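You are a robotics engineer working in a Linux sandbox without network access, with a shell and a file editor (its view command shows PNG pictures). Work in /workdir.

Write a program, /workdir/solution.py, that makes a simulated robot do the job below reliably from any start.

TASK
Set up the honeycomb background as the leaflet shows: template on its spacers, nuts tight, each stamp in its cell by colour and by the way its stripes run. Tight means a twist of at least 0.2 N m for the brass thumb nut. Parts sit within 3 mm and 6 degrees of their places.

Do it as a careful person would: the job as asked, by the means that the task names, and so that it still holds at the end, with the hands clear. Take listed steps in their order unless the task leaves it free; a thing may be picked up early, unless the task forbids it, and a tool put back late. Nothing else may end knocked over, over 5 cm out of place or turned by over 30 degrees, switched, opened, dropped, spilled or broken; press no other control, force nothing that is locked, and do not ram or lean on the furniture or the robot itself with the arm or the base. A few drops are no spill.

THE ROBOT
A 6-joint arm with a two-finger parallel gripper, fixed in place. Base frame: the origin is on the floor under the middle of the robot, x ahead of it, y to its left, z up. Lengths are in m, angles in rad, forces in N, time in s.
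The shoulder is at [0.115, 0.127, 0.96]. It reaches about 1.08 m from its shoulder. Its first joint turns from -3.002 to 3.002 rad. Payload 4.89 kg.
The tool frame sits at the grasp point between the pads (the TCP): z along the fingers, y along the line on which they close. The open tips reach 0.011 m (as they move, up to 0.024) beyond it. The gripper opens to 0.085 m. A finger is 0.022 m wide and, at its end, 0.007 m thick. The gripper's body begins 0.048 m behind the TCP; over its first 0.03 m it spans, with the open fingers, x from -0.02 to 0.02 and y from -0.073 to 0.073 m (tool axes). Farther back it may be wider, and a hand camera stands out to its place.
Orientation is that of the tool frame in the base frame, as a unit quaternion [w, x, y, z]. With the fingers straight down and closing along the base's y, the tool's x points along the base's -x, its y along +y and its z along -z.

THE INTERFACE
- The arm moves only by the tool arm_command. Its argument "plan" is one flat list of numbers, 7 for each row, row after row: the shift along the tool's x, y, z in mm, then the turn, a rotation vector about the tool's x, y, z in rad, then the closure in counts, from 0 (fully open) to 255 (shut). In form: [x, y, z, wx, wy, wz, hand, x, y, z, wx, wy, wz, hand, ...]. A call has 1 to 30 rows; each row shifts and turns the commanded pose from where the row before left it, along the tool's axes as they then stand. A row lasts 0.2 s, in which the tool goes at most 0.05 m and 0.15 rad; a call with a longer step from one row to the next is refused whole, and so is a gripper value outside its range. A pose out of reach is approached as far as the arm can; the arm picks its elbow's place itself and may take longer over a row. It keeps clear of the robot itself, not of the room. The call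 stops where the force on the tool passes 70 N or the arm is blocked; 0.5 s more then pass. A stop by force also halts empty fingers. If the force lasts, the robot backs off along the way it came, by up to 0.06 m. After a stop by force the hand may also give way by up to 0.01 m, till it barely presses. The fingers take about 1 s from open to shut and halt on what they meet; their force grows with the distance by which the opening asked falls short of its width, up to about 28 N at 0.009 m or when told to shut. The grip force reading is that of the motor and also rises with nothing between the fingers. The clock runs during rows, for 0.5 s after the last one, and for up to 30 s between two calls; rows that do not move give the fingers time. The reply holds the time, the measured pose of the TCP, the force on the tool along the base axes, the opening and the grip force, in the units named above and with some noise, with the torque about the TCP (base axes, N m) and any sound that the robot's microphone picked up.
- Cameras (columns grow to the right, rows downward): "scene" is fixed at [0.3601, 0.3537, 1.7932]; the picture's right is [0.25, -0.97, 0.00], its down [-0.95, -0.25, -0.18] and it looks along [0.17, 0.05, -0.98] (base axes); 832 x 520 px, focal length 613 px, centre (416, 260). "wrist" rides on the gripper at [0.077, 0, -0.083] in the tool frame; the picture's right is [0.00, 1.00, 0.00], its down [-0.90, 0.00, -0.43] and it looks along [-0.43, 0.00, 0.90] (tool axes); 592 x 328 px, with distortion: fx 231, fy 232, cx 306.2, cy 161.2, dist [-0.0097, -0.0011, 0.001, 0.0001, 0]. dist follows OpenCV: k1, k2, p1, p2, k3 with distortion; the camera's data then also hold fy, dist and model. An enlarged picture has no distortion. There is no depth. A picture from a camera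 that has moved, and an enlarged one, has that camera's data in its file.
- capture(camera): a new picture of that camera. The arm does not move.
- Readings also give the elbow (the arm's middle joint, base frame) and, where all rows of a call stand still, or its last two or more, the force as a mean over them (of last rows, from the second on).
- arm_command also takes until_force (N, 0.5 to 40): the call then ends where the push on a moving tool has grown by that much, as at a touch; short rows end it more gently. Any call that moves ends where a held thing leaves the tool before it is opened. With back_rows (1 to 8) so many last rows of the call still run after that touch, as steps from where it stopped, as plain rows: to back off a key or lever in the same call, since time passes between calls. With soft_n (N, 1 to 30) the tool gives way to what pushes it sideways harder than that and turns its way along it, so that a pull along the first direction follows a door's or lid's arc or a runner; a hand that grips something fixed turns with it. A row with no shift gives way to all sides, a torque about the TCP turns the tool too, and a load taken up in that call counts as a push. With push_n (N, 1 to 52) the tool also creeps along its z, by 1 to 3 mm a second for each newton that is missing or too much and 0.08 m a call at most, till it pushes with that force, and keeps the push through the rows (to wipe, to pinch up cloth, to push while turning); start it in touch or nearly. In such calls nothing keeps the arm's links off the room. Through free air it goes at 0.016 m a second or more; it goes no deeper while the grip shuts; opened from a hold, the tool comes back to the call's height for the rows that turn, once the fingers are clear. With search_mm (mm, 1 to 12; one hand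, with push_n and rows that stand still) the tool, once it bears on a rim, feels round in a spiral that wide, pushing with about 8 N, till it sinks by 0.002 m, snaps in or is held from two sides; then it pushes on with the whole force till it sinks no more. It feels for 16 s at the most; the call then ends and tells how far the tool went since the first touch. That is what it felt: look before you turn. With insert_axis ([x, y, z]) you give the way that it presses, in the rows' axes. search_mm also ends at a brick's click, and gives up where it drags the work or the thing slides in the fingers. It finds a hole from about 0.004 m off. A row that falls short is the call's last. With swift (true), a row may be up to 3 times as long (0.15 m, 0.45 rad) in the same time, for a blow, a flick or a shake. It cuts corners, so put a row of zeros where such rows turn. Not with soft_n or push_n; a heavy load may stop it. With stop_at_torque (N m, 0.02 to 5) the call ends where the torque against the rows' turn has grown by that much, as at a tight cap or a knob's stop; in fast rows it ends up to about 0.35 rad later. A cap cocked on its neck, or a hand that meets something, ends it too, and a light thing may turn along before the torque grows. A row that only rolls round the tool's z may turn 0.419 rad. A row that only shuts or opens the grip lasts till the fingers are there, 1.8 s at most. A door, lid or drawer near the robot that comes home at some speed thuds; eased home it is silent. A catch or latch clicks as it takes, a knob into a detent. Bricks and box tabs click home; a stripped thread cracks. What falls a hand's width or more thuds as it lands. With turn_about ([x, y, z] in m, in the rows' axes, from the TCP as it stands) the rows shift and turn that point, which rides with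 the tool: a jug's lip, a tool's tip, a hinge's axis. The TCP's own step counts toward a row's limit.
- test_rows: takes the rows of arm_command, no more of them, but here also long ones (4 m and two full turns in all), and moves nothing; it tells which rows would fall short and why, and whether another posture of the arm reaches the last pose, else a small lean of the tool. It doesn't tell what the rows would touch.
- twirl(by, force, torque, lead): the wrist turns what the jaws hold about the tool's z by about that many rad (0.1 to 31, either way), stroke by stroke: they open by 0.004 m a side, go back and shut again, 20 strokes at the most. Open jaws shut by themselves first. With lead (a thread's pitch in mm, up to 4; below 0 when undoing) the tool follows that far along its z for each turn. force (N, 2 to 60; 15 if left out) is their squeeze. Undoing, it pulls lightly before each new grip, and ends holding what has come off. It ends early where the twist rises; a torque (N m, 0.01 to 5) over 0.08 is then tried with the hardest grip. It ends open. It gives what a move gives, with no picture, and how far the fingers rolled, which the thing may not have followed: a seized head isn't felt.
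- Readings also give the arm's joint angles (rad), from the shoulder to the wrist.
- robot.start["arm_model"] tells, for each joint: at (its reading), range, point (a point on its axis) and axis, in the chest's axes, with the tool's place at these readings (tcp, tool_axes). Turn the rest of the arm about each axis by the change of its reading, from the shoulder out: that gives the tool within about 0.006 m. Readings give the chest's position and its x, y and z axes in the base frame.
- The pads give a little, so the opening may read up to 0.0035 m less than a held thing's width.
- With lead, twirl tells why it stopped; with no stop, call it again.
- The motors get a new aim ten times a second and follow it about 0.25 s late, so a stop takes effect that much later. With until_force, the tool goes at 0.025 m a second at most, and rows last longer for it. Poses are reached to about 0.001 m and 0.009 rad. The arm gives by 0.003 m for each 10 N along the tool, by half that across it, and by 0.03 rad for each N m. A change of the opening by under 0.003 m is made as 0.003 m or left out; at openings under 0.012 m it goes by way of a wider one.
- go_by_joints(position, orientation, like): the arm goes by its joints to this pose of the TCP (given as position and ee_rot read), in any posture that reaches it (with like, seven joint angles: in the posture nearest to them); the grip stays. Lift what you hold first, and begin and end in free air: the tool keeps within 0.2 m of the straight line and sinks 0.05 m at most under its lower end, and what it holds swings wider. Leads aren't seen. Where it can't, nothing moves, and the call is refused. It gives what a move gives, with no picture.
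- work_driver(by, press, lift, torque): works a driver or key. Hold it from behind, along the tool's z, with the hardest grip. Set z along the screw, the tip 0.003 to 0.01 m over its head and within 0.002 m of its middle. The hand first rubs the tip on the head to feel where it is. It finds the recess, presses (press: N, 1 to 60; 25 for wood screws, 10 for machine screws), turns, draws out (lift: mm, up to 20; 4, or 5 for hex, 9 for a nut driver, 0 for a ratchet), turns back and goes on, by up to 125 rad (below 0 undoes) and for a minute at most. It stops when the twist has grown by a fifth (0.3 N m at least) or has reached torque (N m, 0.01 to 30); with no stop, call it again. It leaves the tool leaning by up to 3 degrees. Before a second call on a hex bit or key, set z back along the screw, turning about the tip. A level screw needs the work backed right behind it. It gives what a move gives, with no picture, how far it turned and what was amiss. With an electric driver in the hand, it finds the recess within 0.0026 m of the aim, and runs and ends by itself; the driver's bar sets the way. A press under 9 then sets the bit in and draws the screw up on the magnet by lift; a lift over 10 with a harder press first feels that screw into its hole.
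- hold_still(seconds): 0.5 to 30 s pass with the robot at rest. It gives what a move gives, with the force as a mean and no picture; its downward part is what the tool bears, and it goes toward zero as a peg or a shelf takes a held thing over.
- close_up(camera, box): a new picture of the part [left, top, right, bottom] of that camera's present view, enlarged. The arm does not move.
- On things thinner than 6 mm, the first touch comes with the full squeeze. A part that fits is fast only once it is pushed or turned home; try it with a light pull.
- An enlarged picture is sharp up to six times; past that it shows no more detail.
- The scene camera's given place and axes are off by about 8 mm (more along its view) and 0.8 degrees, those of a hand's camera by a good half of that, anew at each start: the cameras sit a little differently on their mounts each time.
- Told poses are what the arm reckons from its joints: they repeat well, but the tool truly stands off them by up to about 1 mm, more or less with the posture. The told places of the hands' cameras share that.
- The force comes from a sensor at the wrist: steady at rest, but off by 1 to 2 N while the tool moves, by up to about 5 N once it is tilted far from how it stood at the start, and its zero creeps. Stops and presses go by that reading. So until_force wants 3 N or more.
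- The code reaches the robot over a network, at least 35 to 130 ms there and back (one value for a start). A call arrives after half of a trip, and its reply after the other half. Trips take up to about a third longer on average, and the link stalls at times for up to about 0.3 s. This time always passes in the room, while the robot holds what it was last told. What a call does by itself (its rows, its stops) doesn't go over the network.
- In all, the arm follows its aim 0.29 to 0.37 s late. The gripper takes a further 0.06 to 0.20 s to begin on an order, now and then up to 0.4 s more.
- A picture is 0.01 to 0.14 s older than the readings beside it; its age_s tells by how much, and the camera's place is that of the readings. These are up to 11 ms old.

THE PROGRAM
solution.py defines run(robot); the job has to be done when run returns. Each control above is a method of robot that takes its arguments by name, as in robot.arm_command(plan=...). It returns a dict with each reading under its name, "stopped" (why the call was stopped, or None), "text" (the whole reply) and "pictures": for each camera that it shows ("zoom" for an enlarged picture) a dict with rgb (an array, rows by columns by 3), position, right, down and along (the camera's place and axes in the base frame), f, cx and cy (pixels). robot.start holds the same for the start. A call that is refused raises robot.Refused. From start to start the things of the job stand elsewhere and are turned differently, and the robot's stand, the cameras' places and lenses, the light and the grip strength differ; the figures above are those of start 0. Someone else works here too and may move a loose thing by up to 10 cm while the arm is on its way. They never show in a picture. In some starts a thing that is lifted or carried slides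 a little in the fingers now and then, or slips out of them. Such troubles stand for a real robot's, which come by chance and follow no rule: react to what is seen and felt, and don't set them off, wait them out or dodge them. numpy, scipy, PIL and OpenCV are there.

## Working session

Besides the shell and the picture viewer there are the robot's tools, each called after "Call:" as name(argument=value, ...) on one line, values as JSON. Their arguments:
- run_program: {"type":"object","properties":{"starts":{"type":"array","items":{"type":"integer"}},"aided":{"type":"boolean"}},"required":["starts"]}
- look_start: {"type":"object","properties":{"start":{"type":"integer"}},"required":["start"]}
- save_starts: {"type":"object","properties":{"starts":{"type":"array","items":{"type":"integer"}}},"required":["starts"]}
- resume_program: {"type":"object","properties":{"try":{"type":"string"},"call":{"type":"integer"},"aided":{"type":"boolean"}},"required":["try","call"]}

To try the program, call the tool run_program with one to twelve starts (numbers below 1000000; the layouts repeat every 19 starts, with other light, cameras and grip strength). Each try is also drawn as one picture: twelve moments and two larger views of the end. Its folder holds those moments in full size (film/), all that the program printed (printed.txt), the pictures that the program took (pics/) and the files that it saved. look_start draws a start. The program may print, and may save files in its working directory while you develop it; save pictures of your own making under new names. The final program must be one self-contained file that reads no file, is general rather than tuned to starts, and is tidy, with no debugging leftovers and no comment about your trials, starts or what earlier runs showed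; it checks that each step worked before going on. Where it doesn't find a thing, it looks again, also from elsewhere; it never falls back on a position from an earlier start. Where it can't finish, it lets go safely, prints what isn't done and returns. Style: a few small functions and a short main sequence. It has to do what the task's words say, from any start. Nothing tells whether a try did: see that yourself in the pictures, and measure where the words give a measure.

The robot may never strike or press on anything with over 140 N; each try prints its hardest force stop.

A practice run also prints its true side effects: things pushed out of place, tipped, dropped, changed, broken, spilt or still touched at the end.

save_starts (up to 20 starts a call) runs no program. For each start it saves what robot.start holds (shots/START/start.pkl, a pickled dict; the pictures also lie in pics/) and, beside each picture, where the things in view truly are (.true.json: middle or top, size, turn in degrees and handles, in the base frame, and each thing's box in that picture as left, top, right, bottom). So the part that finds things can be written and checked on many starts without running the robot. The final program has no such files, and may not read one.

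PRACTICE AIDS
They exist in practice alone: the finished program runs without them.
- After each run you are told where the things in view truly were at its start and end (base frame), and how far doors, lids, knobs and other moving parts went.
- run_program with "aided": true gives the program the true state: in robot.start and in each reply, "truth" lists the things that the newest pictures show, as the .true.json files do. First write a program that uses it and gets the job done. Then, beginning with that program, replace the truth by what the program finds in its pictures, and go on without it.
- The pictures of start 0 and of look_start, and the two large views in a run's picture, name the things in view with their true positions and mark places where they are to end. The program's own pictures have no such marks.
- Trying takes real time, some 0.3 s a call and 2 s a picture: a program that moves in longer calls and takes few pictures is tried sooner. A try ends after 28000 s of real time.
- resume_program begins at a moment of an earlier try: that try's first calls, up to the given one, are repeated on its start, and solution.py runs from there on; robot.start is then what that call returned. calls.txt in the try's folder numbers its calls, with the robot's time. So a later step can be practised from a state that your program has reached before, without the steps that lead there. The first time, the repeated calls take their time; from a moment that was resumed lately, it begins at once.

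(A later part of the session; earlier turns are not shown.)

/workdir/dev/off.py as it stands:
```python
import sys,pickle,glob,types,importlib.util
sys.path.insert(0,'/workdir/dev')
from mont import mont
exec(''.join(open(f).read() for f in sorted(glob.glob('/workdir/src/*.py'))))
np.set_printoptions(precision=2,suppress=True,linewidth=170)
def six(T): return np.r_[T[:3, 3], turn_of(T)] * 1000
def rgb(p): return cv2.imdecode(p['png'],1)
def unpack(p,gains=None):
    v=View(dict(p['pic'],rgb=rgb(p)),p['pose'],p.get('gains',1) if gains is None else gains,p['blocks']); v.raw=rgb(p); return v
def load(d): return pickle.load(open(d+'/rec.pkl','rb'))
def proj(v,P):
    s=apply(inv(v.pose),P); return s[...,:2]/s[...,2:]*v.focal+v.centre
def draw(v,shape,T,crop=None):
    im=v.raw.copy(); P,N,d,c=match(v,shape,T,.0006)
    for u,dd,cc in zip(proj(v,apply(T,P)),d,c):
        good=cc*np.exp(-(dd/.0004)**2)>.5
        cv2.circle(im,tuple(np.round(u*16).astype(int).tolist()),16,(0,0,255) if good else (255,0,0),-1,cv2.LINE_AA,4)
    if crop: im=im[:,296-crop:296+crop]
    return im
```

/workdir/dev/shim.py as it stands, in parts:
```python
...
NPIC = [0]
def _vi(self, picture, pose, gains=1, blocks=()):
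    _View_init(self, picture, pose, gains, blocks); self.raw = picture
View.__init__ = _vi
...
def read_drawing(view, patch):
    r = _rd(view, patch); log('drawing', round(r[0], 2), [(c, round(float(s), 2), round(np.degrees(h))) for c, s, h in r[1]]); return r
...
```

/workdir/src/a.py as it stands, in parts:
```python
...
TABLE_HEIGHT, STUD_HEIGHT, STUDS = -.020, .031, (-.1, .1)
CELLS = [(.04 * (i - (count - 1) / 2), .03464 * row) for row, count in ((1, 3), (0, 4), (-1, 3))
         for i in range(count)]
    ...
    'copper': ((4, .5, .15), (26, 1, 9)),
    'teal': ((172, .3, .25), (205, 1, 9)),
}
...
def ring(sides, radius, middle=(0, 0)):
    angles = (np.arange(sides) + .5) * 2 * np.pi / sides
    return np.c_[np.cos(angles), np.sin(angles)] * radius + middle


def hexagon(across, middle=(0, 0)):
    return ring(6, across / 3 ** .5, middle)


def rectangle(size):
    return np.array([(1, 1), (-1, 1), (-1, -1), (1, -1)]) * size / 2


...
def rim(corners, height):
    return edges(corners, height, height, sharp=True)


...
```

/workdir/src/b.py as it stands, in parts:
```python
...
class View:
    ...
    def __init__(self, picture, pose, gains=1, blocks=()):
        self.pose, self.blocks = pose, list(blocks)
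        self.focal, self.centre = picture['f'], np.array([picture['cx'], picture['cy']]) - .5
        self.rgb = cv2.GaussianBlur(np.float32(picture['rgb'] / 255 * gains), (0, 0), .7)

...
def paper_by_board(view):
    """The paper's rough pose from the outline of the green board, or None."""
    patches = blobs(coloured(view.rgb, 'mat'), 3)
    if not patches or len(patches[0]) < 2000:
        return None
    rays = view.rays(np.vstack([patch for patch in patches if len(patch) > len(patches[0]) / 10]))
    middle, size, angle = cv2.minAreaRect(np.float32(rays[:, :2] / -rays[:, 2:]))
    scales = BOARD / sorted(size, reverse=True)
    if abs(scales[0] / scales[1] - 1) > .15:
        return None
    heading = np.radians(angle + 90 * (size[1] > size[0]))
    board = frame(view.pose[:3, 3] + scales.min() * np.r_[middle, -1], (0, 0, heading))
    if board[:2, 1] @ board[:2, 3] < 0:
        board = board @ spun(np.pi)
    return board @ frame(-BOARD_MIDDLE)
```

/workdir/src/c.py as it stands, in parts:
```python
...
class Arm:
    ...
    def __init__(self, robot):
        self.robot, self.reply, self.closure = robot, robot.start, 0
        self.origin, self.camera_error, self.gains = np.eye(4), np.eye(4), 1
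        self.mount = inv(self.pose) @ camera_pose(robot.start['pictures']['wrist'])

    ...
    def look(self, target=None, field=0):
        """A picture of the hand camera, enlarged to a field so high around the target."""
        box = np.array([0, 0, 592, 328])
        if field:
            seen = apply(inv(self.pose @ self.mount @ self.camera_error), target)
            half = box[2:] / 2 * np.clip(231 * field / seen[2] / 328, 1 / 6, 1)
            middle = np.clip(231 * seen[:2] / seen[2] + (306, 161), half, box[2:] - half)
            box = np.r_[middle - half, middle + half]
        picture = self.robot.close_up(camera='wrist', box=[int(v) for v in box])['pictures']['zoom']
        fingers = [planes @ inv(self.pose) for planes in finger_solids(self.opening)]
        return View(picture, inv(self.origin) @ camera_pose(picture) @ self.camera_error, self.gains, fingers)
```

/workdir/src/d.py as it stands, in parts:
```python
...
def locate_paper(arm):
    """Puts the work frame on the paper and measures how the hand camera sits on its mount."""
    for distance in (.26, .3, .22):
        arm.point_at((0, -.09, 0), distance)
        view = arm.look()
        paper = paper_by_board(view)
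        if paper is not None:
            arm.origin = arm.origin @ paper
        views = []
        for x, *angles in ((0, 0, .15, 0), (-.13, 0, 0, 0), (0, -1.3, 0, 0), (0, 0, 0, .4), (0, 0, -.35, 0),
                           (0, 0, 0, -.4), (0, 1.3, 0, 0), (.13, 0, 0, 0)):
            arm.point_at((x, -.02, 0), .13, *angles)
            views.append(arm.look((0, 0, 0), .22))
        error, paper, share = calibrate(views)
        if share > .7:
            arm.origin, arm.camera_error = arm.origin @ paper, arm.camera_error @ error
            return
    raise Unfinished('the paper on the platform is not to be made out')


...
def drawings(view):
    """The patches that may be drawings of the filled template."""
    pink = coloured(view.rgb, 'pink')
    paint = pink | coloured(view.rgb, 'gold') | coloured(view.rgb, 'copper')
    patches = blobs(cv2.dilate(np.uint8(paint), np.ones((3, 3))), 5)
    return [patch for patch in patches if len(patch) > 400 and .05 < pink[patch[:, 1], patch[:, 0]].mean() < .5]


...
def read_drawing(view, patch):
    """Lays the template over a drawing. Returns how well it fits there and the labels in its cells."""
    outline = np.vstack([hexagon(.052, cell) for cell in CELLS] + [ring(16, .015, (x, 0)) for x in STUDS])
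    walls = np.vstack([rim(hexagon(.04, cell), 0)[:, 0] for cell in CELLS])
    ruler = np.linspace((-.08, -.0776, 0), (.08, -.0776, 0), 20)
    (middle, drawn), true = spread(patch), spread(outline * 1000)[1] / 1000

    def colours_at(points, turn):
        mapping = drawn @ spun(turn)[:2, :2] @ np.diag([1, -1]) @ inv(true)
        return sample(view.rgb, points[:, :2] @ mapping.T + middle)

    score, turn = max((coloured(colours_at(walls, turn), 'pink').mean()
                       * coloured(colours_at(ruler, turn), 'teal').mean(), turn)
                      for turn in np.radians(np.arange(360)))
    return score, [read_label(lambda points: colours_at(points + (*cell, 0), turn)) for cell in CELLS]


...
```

View /tmp/m.png

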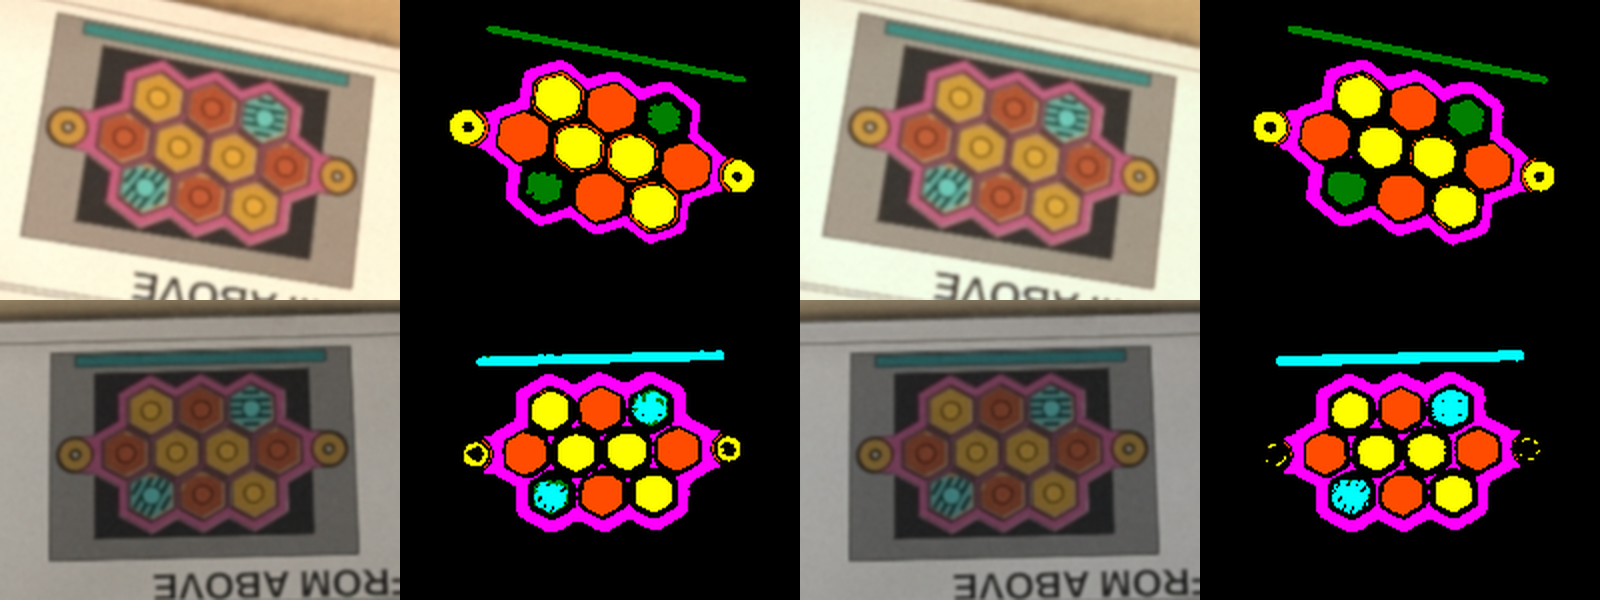

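```bash
cd /workdir; python3 - <<'EOF'
import re
s=open('src/a.py').read()
s=s.replace("'teal': ((172, .3, .25), (205, 1, 9)),","'teal': ((130, .2, .15), (210, 1, 9)),")
open('src/a.py','w').write(s)
s=open('src/b.py').read()
s=s.replace("pose, gains=1, blocks=()","pose, blocks=()").replace("picture['rgb'] / 255 * gains","picture['rgb'] / 255")
open('src/b.py','w').write(s)
s=open('src/c.py').read()
s=s.replace("self.origin, self.camera_error, self.gains = np.eye(4), np.eye(4), 1","self.origin, self.camera_error = np.eye(4), np.eye(4)").replace("self.camera_error, self.gains, fingers","self.camera_error, fingers")
open('src/c.py','w').write(s)
s=open('src/d.py').read()
s=s.replace('''    """The patches that may be drawings of the filled template."""''','''    """The pink pixels of each patch that may be a drawing of the filled template."""''')
s=s.replace('''    return [patch for patch in patches if len(patch) > 400 and .05 < pink[patch[:, 1], patch[:, 0]].mean() < .5]''','''    parts = [(patch, patch[pink[patch[:, 1], patch[:, 0]]]) for patch in patches]
    return [part for patch, part in parts if max(30, len(patch) / 50) < len(part) < len(patch) / 2]''')
s=s.replace('''    outline = np.vstack([hexagon(.052, cell) for cell in CELLS] + [ring(16, .015, (x, 0)) for x in STUDS])
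    walls = np.vstack([rim(hexagon(.04, cell), 0)[:, 0] for cell in CELLS])
''','''    outline = np.vstack([hexagon(.051, cell) for cell in CELLS] + [rectangle(np.array([.182, .024]))])
    walls = np.vstack([rim(hexagon(.046, cell), 0)[:, 0] for cell in CELLS])
    walls = walls[norm(walls[:, None, :2] - CELLS, axis=2).min(1) > .0229]
''')
open('src/d.py','w').write(s)
s=open('dev/shim.py').read()
s=s.replace("pose, gains=1, blocks=()","pose, blocks=()").replace("pose, gains, blocks","pose, blocks")
open('dev/shim.py','w').write(s)
s=open('dev/off.py').read()
s=s.replace("p.get('gains',1) if gains is None else gains,","").replace("def unpack(p,gains=None)","def unpack(p)")
open('dev/off.py','w').write(s)
EOF
cat src/[a-d].py dev/shim.py dev/rec1.py > solution.py; python3 - <<'EOF'
exec(open('/workdir/dev/off.py').read())
for d in ('runs/011_start107','runs/011_start98'):
  for p in [r for r in load(d) if r['tag']=='leaflet'][0]['views']:
    v=unpack(p)
    for patch in drawings(v):
        r=read_drawing(v,patch); print(len(patch),patch.mean(0),round(r[0],2),[(c[0], round(float(s), 2), round(np.degrees(h))) for c, s, h in r[1]])
    print()
EOF
```

```text
192 [278.66 105.29] 0.02 [('g', 0.4, -60), ('c', 0.72, -60), ('t', 0.4, -60), ('c', 0.96, -60), ('g', 0.73, -60), ('g', 0.95, -60), ('c', 1.0, -60), ('t', 0.41, -60), ('c', 1.0, -60), ('g', 0.57, -60)]
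250 [388.75 125.88] 0.06 [('g', 0.37, -60), ('c', 0.56, 60), ('t', 0.17, -60), ('c', 0.47, -60), ('g', 0.67, -60), ('c', 0.5, -60), ('t', 0.3, -60), ('c', 0.89, -60), ('g', 0.78, -60), ('g', 0.63, -60)]

1648 [315.54 138.37] 0.99 [('g', 1.0, -60), ('c', 1.0, 60), ('t', 0.99, 60), ('c', 1.0, -60), ('g', 1.0, -60), ('g', 1.0, -60), ('c', 1.0, 0), ('t', 0.92, 0), ('c', 1.0, -60), ('g', 1.0, -60)]
1370 [528.1 179.8] 0.09 [('c', 0.68, -60), ('c', 0.55, 60), ('t', 0.39, 60), ('c', 0.26, -60), ('c', 0.38, -60), ('g', 0.84, 60), ('c', 0.68, 60), ('t', 0.29, 60), ('c', 0.53, 60), ('g', 0.33, 60)]

478 [301.83 125.52] 1.0 [('g', 0.62, 0), ('c', 0.99, 60), ('t', 0.8, 0), ('c', 1.0, 60), ('g', 0.61, 0), ('g', 0.64, 0), ('c', 0.98, 0), ('t', 0.86, -60), ('c', 1.0, 60), ('g', 0.58, 0)]
430 [402.52 123.02] 0.14 [('c', 0.66, -60), ('c', 0.4, -60), ('t', 0.29, 60), ('c', 0.19, -60), ('c', 0.31, -60), ('g', 0.76, -60), ('c', 0.55, 60), ('t', 0.24, 0), ('c', 0.53, 60), ('g', 0.23, 60)]

2016 [358.48 171.34] 1.0 [('g', 0.96, -60), ('c', 1.0, 60), ('t', 1.0, 60), ('c', 0.98, -60), ('g', 0.98, 0), ('g', 1.0, 60), ('c', 1.0, 60), ('t', 0.89, 0), ('c', 1.0, -60), ('g', 0.98, 60)]
1223 [542.6  167.59] 0.1 [('c', 0.34, -60), ('c', 0.29, 60), ('t', 0.66, 0), ('c', 0.59, 0), ('g', 0.68, -60), ('c', 0.65, 60), ('c', 0.36, 60), ('c', 0.3, 0), ('g', 0.63, 60), ('t', 0.0, 0)]
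```

Call:
run_program(starts=[114,117,118,120,122,123,124,125,126,127,128,131], aided=true)

```text
start 114: the program crashed; ended at 60 s after 54 calls; force stops 0; side effects: none; picture: runs/012_start114/film.png
truly, at the start (base frame, m): honeycomb template middle [0.382, 0.686, 0.761], turned -45.0 degrees; white spacer middle [0.223, 0.612, 0.754], turned 73.0 degrees; white spacer middle [0.233, 0.545, 0.754], turned 137.0 degrees; gold hexagon stamp middle [0.697, 0.357, 0.774], turned -40.0 degrees; copper hexagon stamp middle [0.746, 0.407, 0.774], turned -54.0 degrees; striped hexagon stamp middle [0.7, 0.255, 0.774], turned -45.0 degrees; copper hexagon stamp middle [0.75, 0.304, 0.774], turned -33.0 degrees; gold hexagon stamp middle [0.799, 0.354, 0.774], turned -49.0 degrees; gold hexagon stamp middle [0.753, 0.202, 0.774], turned -40.0 degrees; copper hexagon stamp middle [0.814, 0.233, 0.774], turned -39.0 degrees; striped hexagon stamp middle [0.852, 0.301, 0.774], turned -45.0 degrees; copper hexagon stamp middle [0.606, 0.204, 0.774], turned 53.0 degrees; gold hexagon stamp middle [0.647, 0.308, 0.774], turned -49.0 degrees; brass thumb nut middle [0.355, 0.571, 0.757], turned 96.0 degrees; brass thumb nut middle [0.355, 0.393, 0.753], turned 126.0 degrees; green project board middle [0.537, 0.467, 0.748], turned -45.0 degrees
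truly, at the end (base frame, m): honeycomb template middle [0.382, 0.686, 0.761], turned -45.0 degrees; white spacer middle [0.223, 0.612, 0.754], turned 73.0 degrees; white spacer middle [0.233, 0.545, 0.754], turned 137.0 degrees; gold hexagon stamp middle [0.697, 0.357, 0.774], turned -40.0 degrees; copper hexagon stamp middle [0.746, 0.407, 0.774], turned -54.0 degrees; striped hexagon stamp middle [0.7, 0.255, 0.774], turned -45.0 degrees; copper hexagon stamp middle [0.75, 0.304, 0.774], turned -33.0 degrees; gold hexagon stamp middle [0.799, 0.354, 0.774], turned -49.0 degrees; gold hexagon stamp middle [0.753, 0.202, 0.774], turned -40.0 degrees; copper hexagon stamp middle [0.814, 0.233, 0.774], turned -39.0 degrees; striped hexagon stamp middle [0.852, 0.301, 0.774], turned -45.0 degrees; copper hexagon stamp middle [0.606, 0.204, 0.774], turned 53.0 degrees; gold hexagon stamp middle [0.647, 0.308, 0.774], turned -49.0 degrees; brass thumb nut middle [0.355, 0.571, 0.757], turned 96.0 degrees; brass thumb nut middle [0.355, 0.393, 0.753], turned 126.0 degrees; stamp platform middle [0.569, 0.499, 0.77], turned -45.0 degrees
Traceback (most recent call last):
  File "solution.py", line 511, in run
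    try: job(arm)
         ~~~^^^^^
  File "solution.py", line 516, in job
    locate_paper(arm); log('paper', six(arm.origin)); REC.append(dict(tag='first', views=[pack(LOOKS[0])]))
    ~~~~~~~~~~~~^^^^^
  File "solution.py", line 407, in locate_paper
    raise Unfinished('the paper on the platform is not to be made out')
<run_path>.Unfinished: the paper on the platform is not to be made out

start 117: the program crashed; ended at 57 s after 54 calls; force stops 0; side effects: none; picture: runs/012_start117/film.png
truly, at the start (base frame, m): honeycomb template middle [0.346, 0.863, 0.761], turned -45.0 degrees; white spacer middle [0.142, 0.75, 0.749], turned 142.0 degrees; white spacer middle [0.231, 0.776, 0.754], turned 70.0 degrees; gold hexagon stamp middle [0.661, 0.534, 0.774], turned -40.0 degrees; copper hexagon stamp middle [0.694, 0.605, 0.774], turned 20.0 degrees; striped hexagon stamp middle [0.665, 0.431, 0.774], turned -45.0 degrees; copper hexagon stamp middle [0.714, 0.481, 0.774], turned -33.0 degrees; gold hexagon stamp middle [0.764, 0.53, 0.774], turned -49.0 degrees; gold hexagon stamp middle [0.852, 0.354, 0.765], turned -104.0 degrees; copper hexagon stamp middle [0.776, 0.405, 0.774], turned 62.0 degrees; striped hexagon stamp middle [0.817, 0.477, 0.774], turned -45.0 degrees; copper hexagon stamp middle [0.561, 0.402, 0.774], turned -136.0 degrees; gold hexagon stamp middle [0.63, 0.484, 0.774], turned 130.0 degrees; brass thumb nut middle [0.231, 0.661, 0.753], turned -40.0 degrees; brass thumb nut middle [0.366, 0.616, 0.757], turned 123.0 degrees; green project board middle [0.502, 0.643, 0.748], turned -45.0 degrees
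truly, at the end (base frame, m): honeycomb template middle [0.346, 0.863, 0.761], turned -45.0 degrees; white spacer middle [0.142, 0.75, 0.749], turned 142.0 degrees; white spacer middle [0.231, 0.776, 0.754], turned 70.0 degrees; gold hexagon stamp middle [0.661, 0.534, 0.774], turned -40.0 degrees; striped hexagon stamp middle [0.665, 0.431, 0.774], turned -45.0 degrees; copper hexagon stamp middle [0.714, 0.481, 0.774], turned -33.0 degrees; gold hexagon stamp middle [0.764, 0.53, 0.774], turned -49.0 degrees; gold hexagon stamp middle [0.852, 0.354, 0.765], turned -104.0 degrees; copper hexagon stamp middle [0.561, 0.402, 0.774], turned -136.0 degrees; gold hexagon stamp middle [0.63, 0.484, 0.774], turned 130.0 degrees; brass thumb nut middle [0.231, 0.661, 0.753], turned -40.0 degrees; brass thumb nut middle [0.366, 0.616, 0.757], turned 123.0 degrees; stamp platform middle [0.534, 0.675, 0.77], turned -45.0 degrees; green project board middle [0.502, 0.643, 0.748], turned -45.0 degrees; honeycomb leaflet middle [0.679, 0.926, 0.873], turned -44.0 degrees
Traceback (most recent call last):
  File "solution.py", line 511, in run
    try: job(arm)
         ~~~^^^^^
  File "solution.py", line 516, in job
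    locate_paper(arm); log('paper', six(arm.origin)); REC.append(dict(tag='first', views=[pack(LOOKS[0])]))
    ~~~~~~~~~~~~^^^^^
  File "solution.py", line 407, in locate_paper
    raise Unfinished('the paper on the platform is not to be made out')
<run_path>.Unfinished: the paper on the platform is not to be made out

start 118: the program crashed; ended at 61 s after 54 calls; force stops 0; side effects: none; picture: runs/012_start118/film.png
truly, at the start (base frame, m): honeycomb template middle [0.382, 0.686, 0.761], turned -45.0 degrees; white spacer middle [0.261, 0.619, 0.754], turned -101.0 degrees; white spacer middle [0.247, 0.549, 0.754], turned -4.0 degrees; gold hexagon stamp middle [0.697, 0.357, 0.774], turned -40.0 degrees; copper hexagon stamp middle [0.74, 0.444, 0.774], turned 125.0 degrees; striped hexagon stamp middle [0.7, 0.255, 0.774], turned -45.0 degrees; copper hexagon stamp middle [0.75, 0.304, 0.774], turned -33.0 degrees; gold hexagon stamp middle [0.799, 0.354, 0.774], turned -49.0 degrees; gold hexagon stamp middle [0.872, 0.179, 0.765], turned 20.0 degrees; copper hexagon stamp middle [0.803, 0.251, 0.774], turned -54.0 degrees; striped hexagon stamp middle [0.852, 0.301, 0.774], turned -45.0 degrees; copper hexagon stamp middle [0.631, 0.224, 0.774], turned -18.0 degrees; gold hexagon stamp middle [0.647, 0.308, 0.774], turned -49.0 degrees; brass thumb nut middle [0.281, 0.478, 0.752], turned 14.0 degrees; brass thumb nut middle [0.385, 0.46, 0.757], turned -118.0 degrees
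truly, at the end (base frame, m): honeycomb template middle [0.382, 0.686, 0.761], turned -45.0 degrees; white spacer middle [0.261, 0.619, 0.754], turned -101.0 degrees; white spacer middle [0.247, 0.549, 0.754], turned -4.0 degrees; gold hexagon stamp middle [0.697, 0.357, 0.774], turned -40.0 degrees; copper hexagon stamp middle [0.74, 0.444, 0.774], turned 125.0 degrees; striped hexagon stamp middle [0.7, 0.255, 0.774], turned -45.0 degrees; copper hexagon stamp middle [0.75, 0.304, 0.774], turned -33.0 degrees; gold hexagon stamp middle [0.799, 0.354, 0.774], turned -49.0 degrees; gold hexagon stamp middle [0.872, 0.179, 0.765], turned 20.0 degrees; copper hexagon stamp middle [0.803, 0.251, 0.774], turned -54.0 degrees; striped hexagon stamp middle [0.852, 0.301, 0.774], turned -45.0 degrees; copper hexagon stamp middle [0.631, 0.224, 0.774], turned -18.0 degrees; gold hexagon stamp middle [0.647, 0.308, 0.774], turned -49.0 degrees; brass thumb nut middle [0.281, 0.478, 0.752], turned 14.0 degrees; brass thumb nut middle [0.385, 0.46, 0.757], turned -118.0 degrees; green project board middle [0.537, 0.467, 0.748], turned -45.0 degrees
Traceback (most recent call last):
  File "solution.py", line 511, in run
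    try: job(arm)
         ~~~^^^^^
  File "solution.py", line 516, in job
    locate_paper(arm); log('paper', six(arm.origin)); REC.append(dict(tag='first', views=[pack(LOOKS[0])]))
    ~~~~~~~~~~~~^^^^^
  File "solution.py", line 407, in locate_paper
    raise Unfinished('the paper on the platform is not to be made out')
<run_path>.Unfinished: the paper on the platform is not to be made out

start 120: the program crashed; ended at 59 s after 54 calls; force stops 0; side effects: none; picture: runs/012_start120/film.png
truly, at the start (base frame, m): honeycomb template middle [0.346, 0.721, 0.761], turned -45.0 degrees; white spacer middle [0.177, 0.651, 0.754], turned 7.0 degrees; white spacer middle [0.194, 0.581, 0.754], turned -123.0 degrees; gold hexagon stamp middle [0.661, 0.392, 0.774], turned -40.0 degrees; copper hexagon stamp middle [0.728, 0.444, 0.774], turned 27.0 degrees; striped hexagon stamp middle [0.654, 0.278, 0.774], turned 164.0 degrees; copper hexagon stamp middle [0.714, 0.339, 0.774], turned -33.0 degrees; gold hexagon stamp middle [0.764, 0.389, 0.774], turned -49.0 degrees; gold hexagon stamp middle [0.791, 0.21, 0.769], turned -93.0 degrees; copper hexagon stamp middle [0.767, 0.286, 0.774], turned -54.0 degrees; striped hexagon stamp middle [0.817, 0.336, 0.774], turned -45.0 degrees; copper hexagon stamp middle [0.508, 0.276, 0.774], turned 115.0 degrees; gold hexagon stamp middle [0.622, 0.335, 0.774], turned 27.0 degrees; brass thumb nut middle [0.322, 0.526, 0.757], turned 40.0 degrees; brass thumb nut middle [0.402, 0.432, 0.757], turned 59.0 degrees
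truly, at the end (base frame, m): honeycomb template middle [0.346, 0.721, 0.761], turned -45.0 degrees; white spacer middle [0.177, 0.651, 0.754], turned 7.0 degrees; white spacer middle [0.194, 0.581, 0.754], turned -123.0 degrees; gold hexagon stamp middle [0.661, 0.392, 0.774], turned -40.0 degrees; copper hexagon stamp middle [0.728, 0.444, 0.774], turned 27.0 degrees; striped hexagon stamp middle [0.654, 0.278, 0.774], turned 164.0 degrees; copper hexagon stamp middle [0.714, 0.339, 0.774], turned -33.0 degrees; gold hexagon stamp middle [0.764, 0.389, 0.774], turned -49.0 degrees; gold hexagon stamp middle [0.791, 0.21, 0.769], turned -93.0 degrees; copper hexagon stamp middle [0.767, 0.286, 0.774], turned -54.0 degrees; striped hexagon stamp middle [0.817, 0.336, 0.774], turned -45.0 degrees; copper hexagon stamp middle [0.508, 0.276, 0.774], turned 115.0 degrees; gold hexagon stamp middle [0.622, 0.335, 0.774], turned 27.0 degrees; brass thumb nut middle [0.322, 0.526, 0.757], turned 40.0 degrees; brass thumb nut middle [0.402, 0.432, 0.757], turned 59.0 degrees; stamp platform middle [0.534, 0.534, 0.77], turned -45.0 degrees
Traceback (most recent call last):
  File "solution.py", line 511, in run
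    try: job(arm)
         ~~~^^^^^
  File "solution.py", line 516, in job
    locate_paper(arm); log('paper', six(arm.origin)); REC.append(dict(tag='first', views=[pack(LOOKS[0])]))
    ~~~~~~~~~~~~^^^^^
  File "solution.py", line 407, in locate_paper
    raise Unfinished('the paper on the platform is not to be made out')
<run_path>.Unfinished: the paper on the platform is not to be made out

start 122: the program crashed; ended at 48 s after 54 calls; force stops 0; side effects: none; picture: runs/012_start122/film.png
truly, at the start (base frame, m): honeycomb template middle [0.311, 0.827, 0.761], turned -45.0 degrees; white spacer middle [0.138, 0.801, 0.754], turned 153.0 degrees; white spacer middle [0.194, 0.698, 0.754], turned 69.0 degrees; gold hexagon stamp middle [0.626, 0.499, 0.774], turned -40.0 degrees; copper hexagon stamp middle [0.697, 0.551, 0.774], turned 99.0 degrees; striped hexagon stamp middle [0.612, 0.378, 0.774], turned 102.0 degrees; copper hexagon stamp middle [0.665, 0.43, 0.774], turned -136.0 degrees; gold hexagon stamp middle [0.728, 0.495, 0.774], turned -49.0 degrees; gold hexagon stamp middle [0.785, 0.295, 0.765], turned -129.0 degrees; copper hexagon stamp middle [0.732, 0.392, 0.774], turned -54.0 degrees; striped hexagon stamp middle [0.781, 0.442, 0.774], turned -45.0 degrees; copper hexagon stamp middle [0.472, 0.38, 0.774], turned -4.0 degrees; gold hexagon stamp middle [0.552, 0.469, 0.774], turned -132.0 degrees; brass thumb nut middle [0.213, 0.607, 0.753], turned -52.0 degrees; brass thumb nut middle [0.301, 0.655, 0.757], turned 91.0 degrees
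truly, at the end (base frame, m): honeycomb template middle [0.311, 0.827, 0.761], turned -45.0 degrees; white spacer middle [0.138, 0.801, 0.754], turned 153.0 degrees; white spacer middle [0.194, 0.698, 0.754], turned 69.0 degrees; gold hexagon stamp middle [0.626, 0.499, 0.774], turned -40.0 degrees; copper hexagon stamp middle [0.697, 0.551, 0.774], turned 99.0 degrees; striped hexagon stamp middle [0.612, 0.378, 0.774], turned 102.0 degrees; copper hexagon stamp middle [0.665, 0.43, 0.774], turned -136.0 degrees; gold hexagon stamp middle [0.728, 0.495, 0.774], turned -49.0 degrees; gold hexagon stamp middle [0.785, 0.295, 0.765], turned -129.0 degrees; copper hexagon stamp middle [0.732, 0.392, 0.774], turned -54.0 degrees; striped hexagon stamp middle [0.781, 0.442, 0.774], turned -45.0 degrees; copper hexagon stamp middle [0.472, 0.38, 0.774], turned -4.0 degrees; gold hexagon stamp middle [0.552, 0.469, 0.774], turned -132.0 degrees; brass thumb nut middle [0.213, 0.607, 0.753], turned -52.0 degrees; brass thumb nut middle [0.301, 0.655, 0.757], turned 91.0 degrees; stamp platform middle [0.499, 0.64, 0.77], turned -45.0 degrees
Traceback (most recent call last):
  File "solution.py", line 511, in run
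    try: job(arm)
         ~~~^^^^^
  File "solution.py", line 516, in job
    locate_paper(arm); log('paper', six(arm.origin)); REC.append(dict(tag='first', views=[pack(LOOKS[0])]))
    ~~~~~~~~~~~~^^^^^
  File "solution.py", line 407, in locate_paper
    raise Unfinished('the paper on the platform is not to be made out')
<run_path>.Unfinished: the paper on the platform is not to be made out

start 123: the program crashed; ended at 47 s after 54 calls; force stops 0; side effects: none; picture: runs/012_start123/film.png
truly, at the start (base frame, m): honeycomb template middle [0.311, 0.827, 0.761], turned -45.0 degrees; white spacer middle [0.093, 0.761, 0.754], turned 0.0 degrees; white spacer middle [0.216, 0.725, 0.754], turned -45.0 degrees; gold hexagon stamp middle [0.626, 0.499, 0.774], turned -40.0 degrees; copper hexagon stamp middle [0.659, 0.571, 0.774], turned 102.0 degrees; striped hexagon stamp middle [0.629, 0.396, 0.774], turned -45.0 degrees; copper hexagon stamp middle [0.679, 0.445, 0.774], turned -33.0 degrees; gold hexagon stamp middle [0.728, 0.495, 0.774], turned -49.0 degrees; gold hexagon stamp middle [0.701, 0.26, 0.769], turned 6.0 degrees; copper hexagon stamp middle [0.732, 0.392, 0.774], turned -54.0 degrees; striped hexagon stamp middle [0.781, 0.442, 0.774], turned -45.0 degrees; copper hexagon stamp middle [0.466, 0.418, 0.774], turned 13.0 degrees; gold hexagon stamp middle [0.576, 0.449, 0.774], turned -49.0 degrees; brass thumb nut middle [0.182, 0.661, 0.757], turned -132.0 degrees; brass thumb nut middle [0.267, 0.657, 0.757], turned -152.0 degrees
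truly, at the end (base frame, m): honeycomb template middle [0.311, 0.827, 0.761], turned -45.0 degrees; white spacer middle [0.093, 0.761, 0.754], turned 0.0 degrees; white spacer middle [0.216, 0.725, 0.754], turned -45.0 degrees; gold hexagon stamp middle [0.626, 0.499, 0.774], turned -40.0 degrees; copper hexagon stamp middle [0.659, 0.571, 0.774], turned 102.0 degrees; striped hexagon stamp middle [0.629, 0.396, 0.774], turned -45.0 degrees; copper hexagon stamp middle [0.679, 0.445, 0.774], turned -33.0 degrees; gold hexagon stamp middle [0.728, 0.495, 0.774], turned -49.0 degrees; gold hexagon stamp middle [0.701, 0.26, 0.769], turned 6.0 degrees; copper hexagon stamp middle [0.732, 0.392, 0.774], turned -54.0 degrees; striped hexagon stamp middle [0.781, 0.442, 0.774], turned -45.0 degrees; copper hexagon stamp middle [0.466, 0.418, 0.774], turned 13.0 degrees; gold hexagon stamp middle [0.576, 0.449, 0.774], turned -49.0 degrees; brass thumb nut middle [0.182, 0.661, 0.757], turned -132.0 degrees; brass thumb nut middle [0.267, 0.657, 0.757], turned -152.0 degrees; stamp platform middle [0.499, 0.64, 0.77], turned -45.0 degrees
Traceback (most recent call last):
  File "solution.py", line 511, in run
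    try: job(arm)
         ~~~^^^^^
  File "solution.py", line 516, in job
    locate_paper(arm); log('paper', six(arm.origin)); REC.append(dict(tag='first', views=[pack(LOOKS[0])]))
    ~~~~~~~~~~~~^^^^^
  File "solution.py", line 407, in locate_paper
    raise Unfinished('the paper on the platform is not to be made out')
<run_path>.Unfinished: the paper on the platform is not to be made out

start 124: the program crashed; ended at 54 s after 54 calls; force stops 0; side effects: none; picture: runs/012_start124/film.png
truly, at the start (base frame, m): honeycomb template middle [0.346, 0.721, 0.761], turned -45.0 degrees; white spacer middle [0.167, 0.584, 0.749], turned -32.0 degrees; white spacer middle [0.26, 0.571, 0.754], turned 9.0 degrees; gold hexagon stamp middle [0.661, 0.392, 0.774], turned -40.0 degrees; copper hexagon stamp middle [0.717, 0.468, 0.774], turned -19.0 degrees; striped hexagon stamp middle [0.623, 0.268, 0.774], turned 44.0 degrees; copper hexagon stamp middle [0.715, 0.327, 0.774], turned 58.0 degrees; gold hexagon stamp middle [0.764, 0.366, 0.774], turned -161.0 degrees; gold hexagon stamp middle [0.857, 0.216, 0.765], turned 48.0 degrees; copper hexagon stamp middle [0.767, 0.286, 0.774], turned -54.0 degrees; striped hexagon stamp middle [0.817, 0.336, 0.774], turned -45.0 degrees; copper hexagon stamp middle [0.529, 0.218, 0.769], turned -10.0 degrees; gold hexagon stamp middle [0.612, 0.343, 0.774], turned -49.0 degrees; brass thumb nut middle [0.24, 0.517, 0.75], turned 111.0 degrees; brass thumb nut middle [0.32, 0.452, 0.757], turned 60.0 degrees; green project board middle [0.502, 0.502, 0.748], turned -45.0 degrees
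truly, at the end (base frame, m): honeycomb template middle [0.346, 0.721, 0.761], turned -45.0 degrees; white spacer middle [0.167, 0.584, 0.749], turned -32.0 degrees; white spacer middle [0.26, 0.571, 0.754], turned 9.0 degrees; gold hexagon stamp middle [0.661, 0.392, 0.774], turned -40.0 degrees; copper hexagon stamp middle [0.717, 0.468, 0.774], turned -19.0 degrees; striped hexagon stamp middle [0.623, 0.268, 0.774], turned 44.0 degrees; copper hexagon stamp middle [0.715, 0.327, 0.774], turned 58.0 degrees; gold hexagon stamp middle [0.764, 0.366, 0.774], turned -161.0 degrees; gold hexagon stamp middle [0.857, 0.216, 0.765], turned 48.0 degrees; copper hexagon stamp middle [0.767, 0.286, 0.774], turned -54.0 degrees; striped hexagon stamp middle [0.817, 0.336, 0.774], turned -45.0 degrees; copper hexagon stamp middle [0.529, 0.218, 0.769], turned -10.0 degrees; gold hexagon stamp middle [0.612, 0.343, 0.774], turned -49.0 degrees; brass thumb nut middle [0.24, 0.517, 0.75], turned 111.0 degrees; brass thumb nut middle [0.32, 0.452, 0.757], turned 60.0 degrees; stamp platform middle [0.534, 0.534, 0.77], turned -45.0 degrees
Traceback (most recent call last):
  File "solution.py", line 511, in run
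    try: job(arm)
         ~~~^^^^^
  File "solution.py", line 516, in job
    locate_paper(arm); log('paper', six(arm.origin)); REC.append(dict(tag='first', views=[pack(LOOKS[0])]))
    ~~~~~~~~~~~~^^^^^
  File "solution.py", line 407, in locate_paper
    raise Unfinished('the paper on the platform is not to be made out')
<run_path>.Unfinished: the paper on the platform is not to be made out

start 125: the program crashed; ended at 66 s after 54 calls; force stops 0; side effects: none; picture: runs/012_start125/film.png
truly, at the start (base frame, m): honeycomb template middle [0.417, 0.651, 0.761], turned -45.0 degrees; white spacer middle [0.258, 0.61, 0.754], turned 1.0 degrees; white spacer middle [0.273, 0.522, 0.754], turned -77.0 degrees; gold hexagon stamp middle [0.74, 0.354, 0.774], turned -150.0 degrees; copper hexagon stamp middle [0.785, 0.396, 0.774], turned -14.0 degrees; striped hexagon stamp middle [0.729, 0.19, 0.774], turned -86.0 degrees; copper hexagon stamp middle [0.785, 0.269, 0.774], turned -33.0 degrees; gold hexagon stamp middle [0.834, 0.318, 0.774], turned -49.0 degrees; gold hexagon stamp middle [0.848, 0.125, 0.769], turned -94.0 degrees; copper hexagon stamp middle [0.853, 0.216, 0.774], turned -36.0 degrees; striped hexagon stamp middle [0.887, 0.265, 0.774], turned -45.0 degrees; copper hexagon stamp middle [0.642, 0.154, 0.774], turned -52.0 degrees; gold hexagon stamp middle [0.682, 0.272, 0.774], turned -49.0 degrees; brass thumb nut middle [0.323, 0.429, 0.749], turned -117.0 degrees; brass thumb nut middle [0.379, 0.371, 0.748], turned 141.0 degrees; green project board middle [0.573, 0.431, 0.748], turned -45.0 degrees
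truly, at the end (base frame, m): honeycomb template middle [0.417, 0.651, 0.761], turned -45.0 degrees; white spacer middle [0.258, 0.61, 0.754], turned 1.0 degrees; white spacer middle [0.273, 0.522, 0.754], turned -77.0 degrees; gold hexagon stamp middle [0.74, 0.354, 0.774], turned -150.0 degrees; copper hexagon stamp middle [0.785, 0.396, 0.774], turned -14.0 degrees; striped hexagon stamp middle [0.729, 0.19, 0.774], turned -86.0 degrees; copper hexagon stamp middle [0.785, 0.269, 0.774], turned -33.0 degrees; gold hexagon stamp middle [0.834, 0.318, 0.774], turned -49.0 degrees; gold hexagon stamp middle [0.848, 0.125, 0.769], turned -94.0 degrees; copper hexagon stamp middle [0.853, 0.216, 0.774], turned -36.0 degrees; striped hexagon stamp middle [0.887, 0.265, 0.774], turned -45.0 degrees; copper hexagon stamp middle [0.642, 0.154, 0.774], turned -52.0 degrees; gold hexagon stamp middle [0.682, 0.272, 0.774], turned -49.0 degrees; brass thumb nut middle [0.323, 0.429, 0.749], turned -117.0 degrees; brass thumb nut middle [0.379, 0.371, 0.748], turned 141.0 degrees; stamp platform middle [0.605, 0.463, 0.77], turned -45.0 degrees
Traceback (most recent call last):
  File "solution.py", line 511, in run
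    try: job(arm)
         ~~~^^^^^
  File "solution.py", line 516, in job
    locate_paper(arm); log('paper', six(arm.origin)); REC.append(dict(tag='first', views=[pack(LOOKS[0])]))
    ~~~~~~~~~~~~^^^^^
  File "solution.py", line 407, in locate_paper
    raise Unfinished('the paper on the platform is not to be made out')
<run_path>.Unfinished: the paper on the platform is not to be made out

start 126: the program crashed; ended at 40 s after 54 calls; force stops 0; side effects: none; picture: runs/012_start126/film.png
truly, at the start (base frame, m): honeycomb template middle [0.488, 0.792, 0.761], turned -45.0 degrees; white spacer middle [0.308, 0.688, 0.754], turned -9.0 degrees; white spacer middle [0.371, 0.617, 0.754], turned 27.0 degrees; gold hexagon stamp middle [0.803, 0.463, 0.774], turned -40.0 degrees; copper hexagon stamp middle [0.852, 0.513, 0.774], turned -54.0 degrees; striped hexagon stamp middle [0.831, 0.353, 0.774], turned 149.0 degrees; copper hexagon stamp middle [0.856, 0.41, 0.774], turned -33.0 degrees; gold hexagon stamp middle [0.905, 0.46, 0.774], turned -49.0 degrees; gold hexagon stamp middle [0.921, 0.244, 0.765], turned -156.0 degrees; copper hexagon stamp middle [0.893, 0.333, 0.774], turned 27.0 degrees; striped hexagon stamp middle [0.948, 0.402, 0.774], turned 29.0 degrees; copper hexagon stamp middle [0.65, 0.309, 0.769], turned -119.0 degrees; gold hexagon stamp middle [0.753, 0.414, 0.774], turned -49.0 degrees; brass thumb nut middle [0.43, 0.621, 0.757], turned 50.0 degrees; brass thumb nut middle [0.478, 0.494, 0.752], turned -69.0 degrees; green project board middle [0.643, 0.573, 0.748], turned -45.0 degrees
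truly, at the end (base frame, m): honeycomb template middle [0.488, 0.792, 0.761], turned -45.0 degrees; white spacer middle [0.308, 0.688, 0.754], turned -9.0 degrees; white spacer middle [0.371, 0.617, 0.754], turned 27.0 degrees; gold hexagon stamp middle [0.803, 0.463, 0.774], turned -40.0 degrees; striped hexagon stamp middle [0.831, 0.353, 0.774], turned 149.0 degrees; copper hexagon stamp middle [0.856, 0.41, 0.774], turned -33.0 degrees; gold hexagon stamp middle [0.921, 0.244, 0.765], turned -156.0 degrees; copper hexagon stamp middle [0.893, 0.333, 0.774], turned 27.0 degrees; striped hexagon stamp middle [0.948, 0.402, 0.774], turned 29.0 degrees; copper hexagon stamp middle [0.65, 0.309, 0.769], turned -119.0 degrees; gold hexagon stamp middle [0.753, 0.414, 0.774], turned -49.0 degrees; brass thumb nut middle [0.43, 0.621, 0.757], turned 50.0 degrees; brass thumb nut middle [0.478, 0.494, 0.752], turned -69.0 degrees; stamp platform middle [0.675, 0.605, 0.77], turned -45.0 degrees; green project board middle [0.643, 0.573, 0.748], turned -45.0 degrees; honeycomb leaflet middle [0.859, 0.827, 0.873], turned -58.0 degrees
Traceback (most recent call last):
  File "solution.py", line 511, in run
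    try: job(arm)
         ~~~^^^^^
  File "solution.py", line 516, in job
    locate_paper(arm); log('paper', six(arm.origin)); REC.append(dict(tag='first', views=[pack(LOOKS[0])]))
    ~~~~~~~~~~~~^^^^^
  File "solution.py", line 407, in locate_paper
    raise Unfinished('the paper on the platform is not to be made out')
<run_path>.Unfinished: the paper on the platform is not to be made out

start 127: the program crashed; ended at 63 s after 54 calls; force stops 0; side effects: none; picture: runs/012_start127/film.png
truly, at the start (base frame, m): honeycomb template middle [0.382, 0.827, 0.761], turned -45.0 degrees; white spacer middle [0.175, 0.72, 0.749], turned -44.0 degrees; white spacer middle [0.233, 0.664, 0.745], turned 101.0 degrees; gold hexagon stamp middle [0.679, 0.513, 0.774], turned 177.0 degrees; copper hexagon stamp middle [0.735, 0.578, 0.774], turned -174.0 degrees; striped hexagon stamp middle [0.7, 0.396, 0.774], turned -45.0 degrees; copper hexagon stamp middle [0.75, 0.445, 0.774], turned -33.0 degrees; gold hexagon stamp middle [0.799, 0.495, 0.774], turned -49.0 degrees; gold hexagon stamp middle [0.733, 0.304, 0.774], turned 172.0 degrees; copper hexagon stamp middle [0.803, 0.392, 0.774], turned -54.0 degrees; striped hexagon stamp middle [0.852, 0.442, 0.774], turned -45.0 degrees; copper hexagon stamp middle [0.547, 0.371, 0.774], turned 55.0 degrees; gold hexagon stamp middle [0.651, 0.436, 0.774], turned 131.0 degrees; brass thumb nut middle [0.31, 0.694, 0.757], turned 85.0 degrees; brass thumb nut middle [0.29, 0.601, 0.753], turned -41.0 degrees
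truly, at the end (base frame, m): honeycomb template middle [0.382, 0.827, 0.761], turned -45.0 degrees; white spacer middle [0.175, 0.72, 0.749], turned -44.0 degrees; white spacer middle [0.233, 0.664, 0.745], turned 101.0 degrees; gold hexagon stamp middle [0.679, 0.513, 0.774], turned 177.0 degrees; copper hexagon stamp middle [0.735, 0.578, 0.774], turned -174.0 degrees; striped hexagon stamp middle [0.7, 0.396, 0.774], turned -45.0 degrees; copper hexagon stamp middle [0.75, 0.445, 0.774], turned -33.0 degrees; gold hexagon stamp middle [0.799, 0.495, 0.774], turned -49.0 degrees; gold hexagon stamp middle [0.733, 0.304, 0.774], turned 172.0 degrees; copper hexagon stamp middle [0.803, 0.392, 0.774], turned -54.0 degrees; striped hexagon stamp middle [0.852, 0.442, 0.774], turned -45.0 degrees; copper hexagon stamp middle [0.547, 0.371, 0.774], turned 55.0 degrees; gold hexagon stamp middle [0.651, 0.436, 0.774], turned 131.0 degrees; brass thumb nut middle [0.31, 0.694, 0.757], turned 85.0 degrees; brass thumb nut middle [0.29, 0.601, 0.753], turned -41.0 degrees; stamp platform middle [0.569, 0.64, 0.77], turned -45.0 degrees
Traceback (most recent call last):
  File "solution.py", line 511, in run
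    try: job(arm)
         ~~~^^^^^
  File "solution.py", line 516, in job
    locate_paper(arm); log('paper', six(arm.origin)); REC.append(dict(tag='first', views=[pack(LOOKS[0])]))
    ~~~~~~~~~~~~^^^^^
  File "solution.py", line 407, in locate_paper
    raise Unfinished('the paper on the platform is not to be made out')
<run_path>.Unfinished: the paper on the platform is not to be made out

start 128: the program crashed; ended at 60 s after 54 calls; force stops 0; side effects: none; picture: runs/012_start128/film.png
truly, at the start (base frame, m): honeycomb template middle [0.382, 0.827, 0.761], turned -45.0 degrees; white spacer middle [0.212, 0.783, 0.754], turned 82.0 degrees; white spacer middle [0.215, 0.704, 0.754], turned -119.0 degrees; gold hexagon stamp middle [0.697, 0.499, 0.774], turned -40.0 degrees; copper hexagon stamp middle [0.731, 0.581, 0.774], turned -59.0 degrees; striped hexagon stamp middle [0.663, 0.394, 0.774], turned -38.0 degrees; copper hexagon stamp middle [0.75, 0.445, 0.774], turned -33.0 degrees; gold hexagon stamp middle [0.799, 0.495, 0.774], turned -49.0 degrees; gold hexagon stamp middle [0.767, 0.29, 0.774], turned -37.0 degrees; copper hexagon stamp middle [0.804, 0.405, 0.774], turned 152.0 degrees; striped hexagon stamp middle [0.852, 0.442, 0.774], turned -45.0 degrees; copper hexagon stamp middle [0.565, 0.325, 0.77], turned 72.0 degrees; gold hexagon stamp middle [0.647, 0.449, 0.774], turned -49.0 degrees; brass thumb nut middle [0.302, 0.63, 0.757], turned -105.0 degrees; brass thumb nut middle [0.419, 0.553, 0.757], turned -143.0 degrees; green project board middle [0.537, 0.608, 0.748], turned -45.0 degrees
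truly, at the end (base frame, m): honeycomb template middle [0.382, 0.827, 0.761], turned -45.0 degrees; white spacer middle [0.212, 0.783, 0.754], turned 82.0 degrees; white spacer middle [0.215, 0.704, 0.754], turned -119.0 degrees; gold hexagon stamp middle [0.697, 0.499, 0.774], turned -40.0 degrees; striped hexagon stamp middle [0.663, 0.394, 0.774], turned -38.0 degrees; copper hexagon stamp middle [0.75, 0.445, 0.774], turned -33.0 degrees; gold hexagon stamp middle [0.767, 0.29, 0.774], turned -37.0 degrees; copper hexagon stamp middle [0.565, 0.325, 0.77], turned 72.0 degrees; gold hexagon stamp middle [0.647, 0.449, 0.774], turned -49.0 degrees; brass thumb nut middle [0.302, 0.63, 0.757], turned -105.0 degrees; brass thumb nut middle [0.419, 0.553, 0.757], turned -143.0 degrees; stamp platform middle [0.569, 0.64, 0.77], turned -45.0 degrees; green project board middle [0.537, 0.608, 0.748], turned -45.0 degrees; honeycomb leaflet middle [0.761, 0.848, 0.873], turned -51.0 degrees
Traceback (most recent call last):
  File "solution.py", line 511, in run
    try: job(arm)
         ~~~^^^^^
  File "solution.py", line 516, in job
    locate_paper(arm); log('paper', six(arm.origin)); REC.append(dict(tag='first', views=[pack(LOOKS[0])]))
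    ~~~~~~~~~~~~^^^^^
  File "solution.py", line 407, in locate_paper
    raise Unfinished('the paper on the platform is not to be made out')
<run_path>.Unfinished: the paper on the platform is not to be made out

start 131: the program crashed; ended at 60 s after 54 calls; force stops 0; side effects: none; picture: runs/012_start131/film.png
truly, at the start (base frame, m): honeycomb template middle [0.417, 0.651, 0.761], turned -45.0 degrees; white spacer middle [0.194, 0.59, 0.754], turned 67.0 degrees; white spacer middle [0.247, 0.51, 0.749], turned -169.0 degrees; gold hexagon stamp middle [0.75, 0.342, 0.774], turned 178.0 degrees; copper hexagon stamp middle [0.774, 0.406, 0.774], turned -47.0 degrees; striped hexagon stamp middle [0.735, 0.219, 0.774], turned -45.0 degrees; copper hexagon stamp middle [0.785, 0.269, 0.774], turned -33.0 degrees; gold hexagon stamp middle [0.832, 0.329, 0.774], turned -102.0 degrees; gold hexagon stamp middle [0.839, 0.121, 0.769], turned 73.0 degrees; copper hexagon stamp middle [0.838, 0.216, 0.774], turned -54.0 degrees; striped hexagon stamp middle [0.887, 0.265, 0.774], turned -45.0 degrees; copper hexagon stamp middle [0.564, 0.216, 0.774], turned 99.0 degrees; gold hexagon stamp middle [0.672, 0.3, 0.774], turned 108.0 degrees; brass thumb nut middle [0.293, 0.466, 0.752], turned 18.0 degrees; brass thumb nut middle [0.39, 0.383, 0.757], turned 142.0 degrees; green project board middle [0.573, 0.431, 0.748], turned -45.0 degrees
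truly, at the end (base frame, m): honeycomb template middle [0.417, 0.651, 0.761], turned -45.0 degrees; white spacer middle [0.194, 0.59, 0.754], turned 67.0 degrees; white spacer middle [0.247, 0.51, 0.749], turned -169.0 degrees; gold hexagon stamp middle [0.75, 0.342, 0.774], turned 178.0 degrees; copper hexagon stamp middle [0.774, 0.406, 0.774], turned -47.0 degrees; striped hexagon stamp middle [0.735, 0.219, 0.774], turned -45.0 degrees; copper hexagon stamp middle [0.785, 0.269, 0.774], turned -33.0 degrees; gold hexagon stamp middle [0.832, 0.329, 0.774], turned -102.0 degrees; gold hexagon stamp middle [0.839, 0.121, 0.769], turned 73.0 degrees; copper hexagon stamp middle [0.838, 0.216, 0.774], turned -54.0 degrees; striped hexagon stamp middle [0.887, 0.265, 0.774], turned -45.0 degrees; copper hexagon stamp middle [0.564, 0.216, 0.774], turned 99.0 degrees; gold hexagon stamp middle [0.672, 0.3, 0.774], turned 108.0 degrees; brass thumb nut middle [0.293, 0.466, 0.752], turned 18.0 degrees; brass thumb nut middle [0.39, 0.383, 0.757], turned 142.0 degrees; green project board middle [0.573, 0.431, 0.748], turned -45.0 degrees
Traceback (most recent call last):
  File "solution.py", line 511, in run
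    try: job(arm)
         ~~~^^^^^
  File "solution.py", line 516, in job
    locate_paper(arm); log('paper', six(arm.origin)); REC.append(dict(tag='first', views=[pack(LOOKS[0])]))
    ~~~~~~~~~~~~^^^^^
  File "solution.py", line 407, in locate_paper
    raise Unfinished('the paper on the platform is not to be made out')
<run_path>.Unfinished: the paper on the platform is not to be made out
```

```bash
cd /workdir; head -8 runs/012_start114/log.txt | cut -c1-220; python3 - <<'EOF'
s=open('src/d.py').read()
s=s.replace('''        paper = paper_by_board(view)
        if paper is not None:
            arm.origin = arm.origin @ paper
''','''        view.pose = arm.origin @ view.pose
        paper = paper_by_board(view)
        if paper is not None:
            arm.origin = paper
''')
open('src/d.py','w').write(s)
s=open('src/b.py').read()
s=s.replace('''"""The paper's rough pose from the outline of the green board, or None."""''','''"""The paper's rough pose in the base frame from the outline of the green board, or None."""''')
open('src/b.py','w').write(s)
EOF
cat src/[a-d].py dev/shim.py dev/rec1.py > solution.py
```

```text
board [ 574.65  499.39  754.49    0.      0.   -786.89]
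   send 13 {} at [   2.33 -613.07  190.09] [-111.32  -91.06  112.81] F [2.0, 0.2, 1.5] w 0.0853 t 12.0 None ['out of reach, approached as far as the arm can: row 3 (row 3: joint 6 at its end (1 is at the shoulder); short
   send 8 {} at [ 345.95 -724.5   128.41] [ -45.33 -100.33  109.81] F [1.4, 0.4, 2.5] w 0.0853 t 15.1 None ['out of reach, approached as far as the arm can: row 2 (row 2: joint 3 at its end (1 is at the shoulder); short 
   send 9 {} at [-193.06 -706.09  -92.61] [ 25.51 -97.78 109.51] F [2.2, -0.5, 1.8] w 0.0853 t 17.1 None ['out of reach, approached as far as the arm can: row 6 (row 6: joint 6 at its end (1 is at the shoulder); short by
   send 13 {} at [   1.84 -672.21  -72.78] [ 123.67 -100.42  110.41] F [1.5, -0.4, 1.7] w 0.0853 t 23.5 None ['out of reach, approached as far as the arm can: row 11 (row 11: joint 6 at its end (1 is at the shoulder); sh
cal [ -1.02  18.57  19.37  84.33 -17.3   -6.21] [12.12  7.86 -4.91  0.    0.   13.78] 0.23279329
   send 8 {} at [   4.5  -672.83  -65.52] [ 115.98 -110.26  117.21] F [1.3, 0.2, 1.6] w 0.0853 t 24.8 None ['out of reach, approached as far as the arm can: row 1 (row 1: joint 3, 6 at its end (1 is at the shoulder); sho
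   send 13 {} at [  -2.98 -610.81  188.19] [-111.18  -91.34  112.61] F [2.0, 0.2, 1.8] w 0.0853 t 30.1 None ['out of reach, approached as far as the arm can: row 3 (row 3: joint 6 at its end (1 is at the shoulder); short
```

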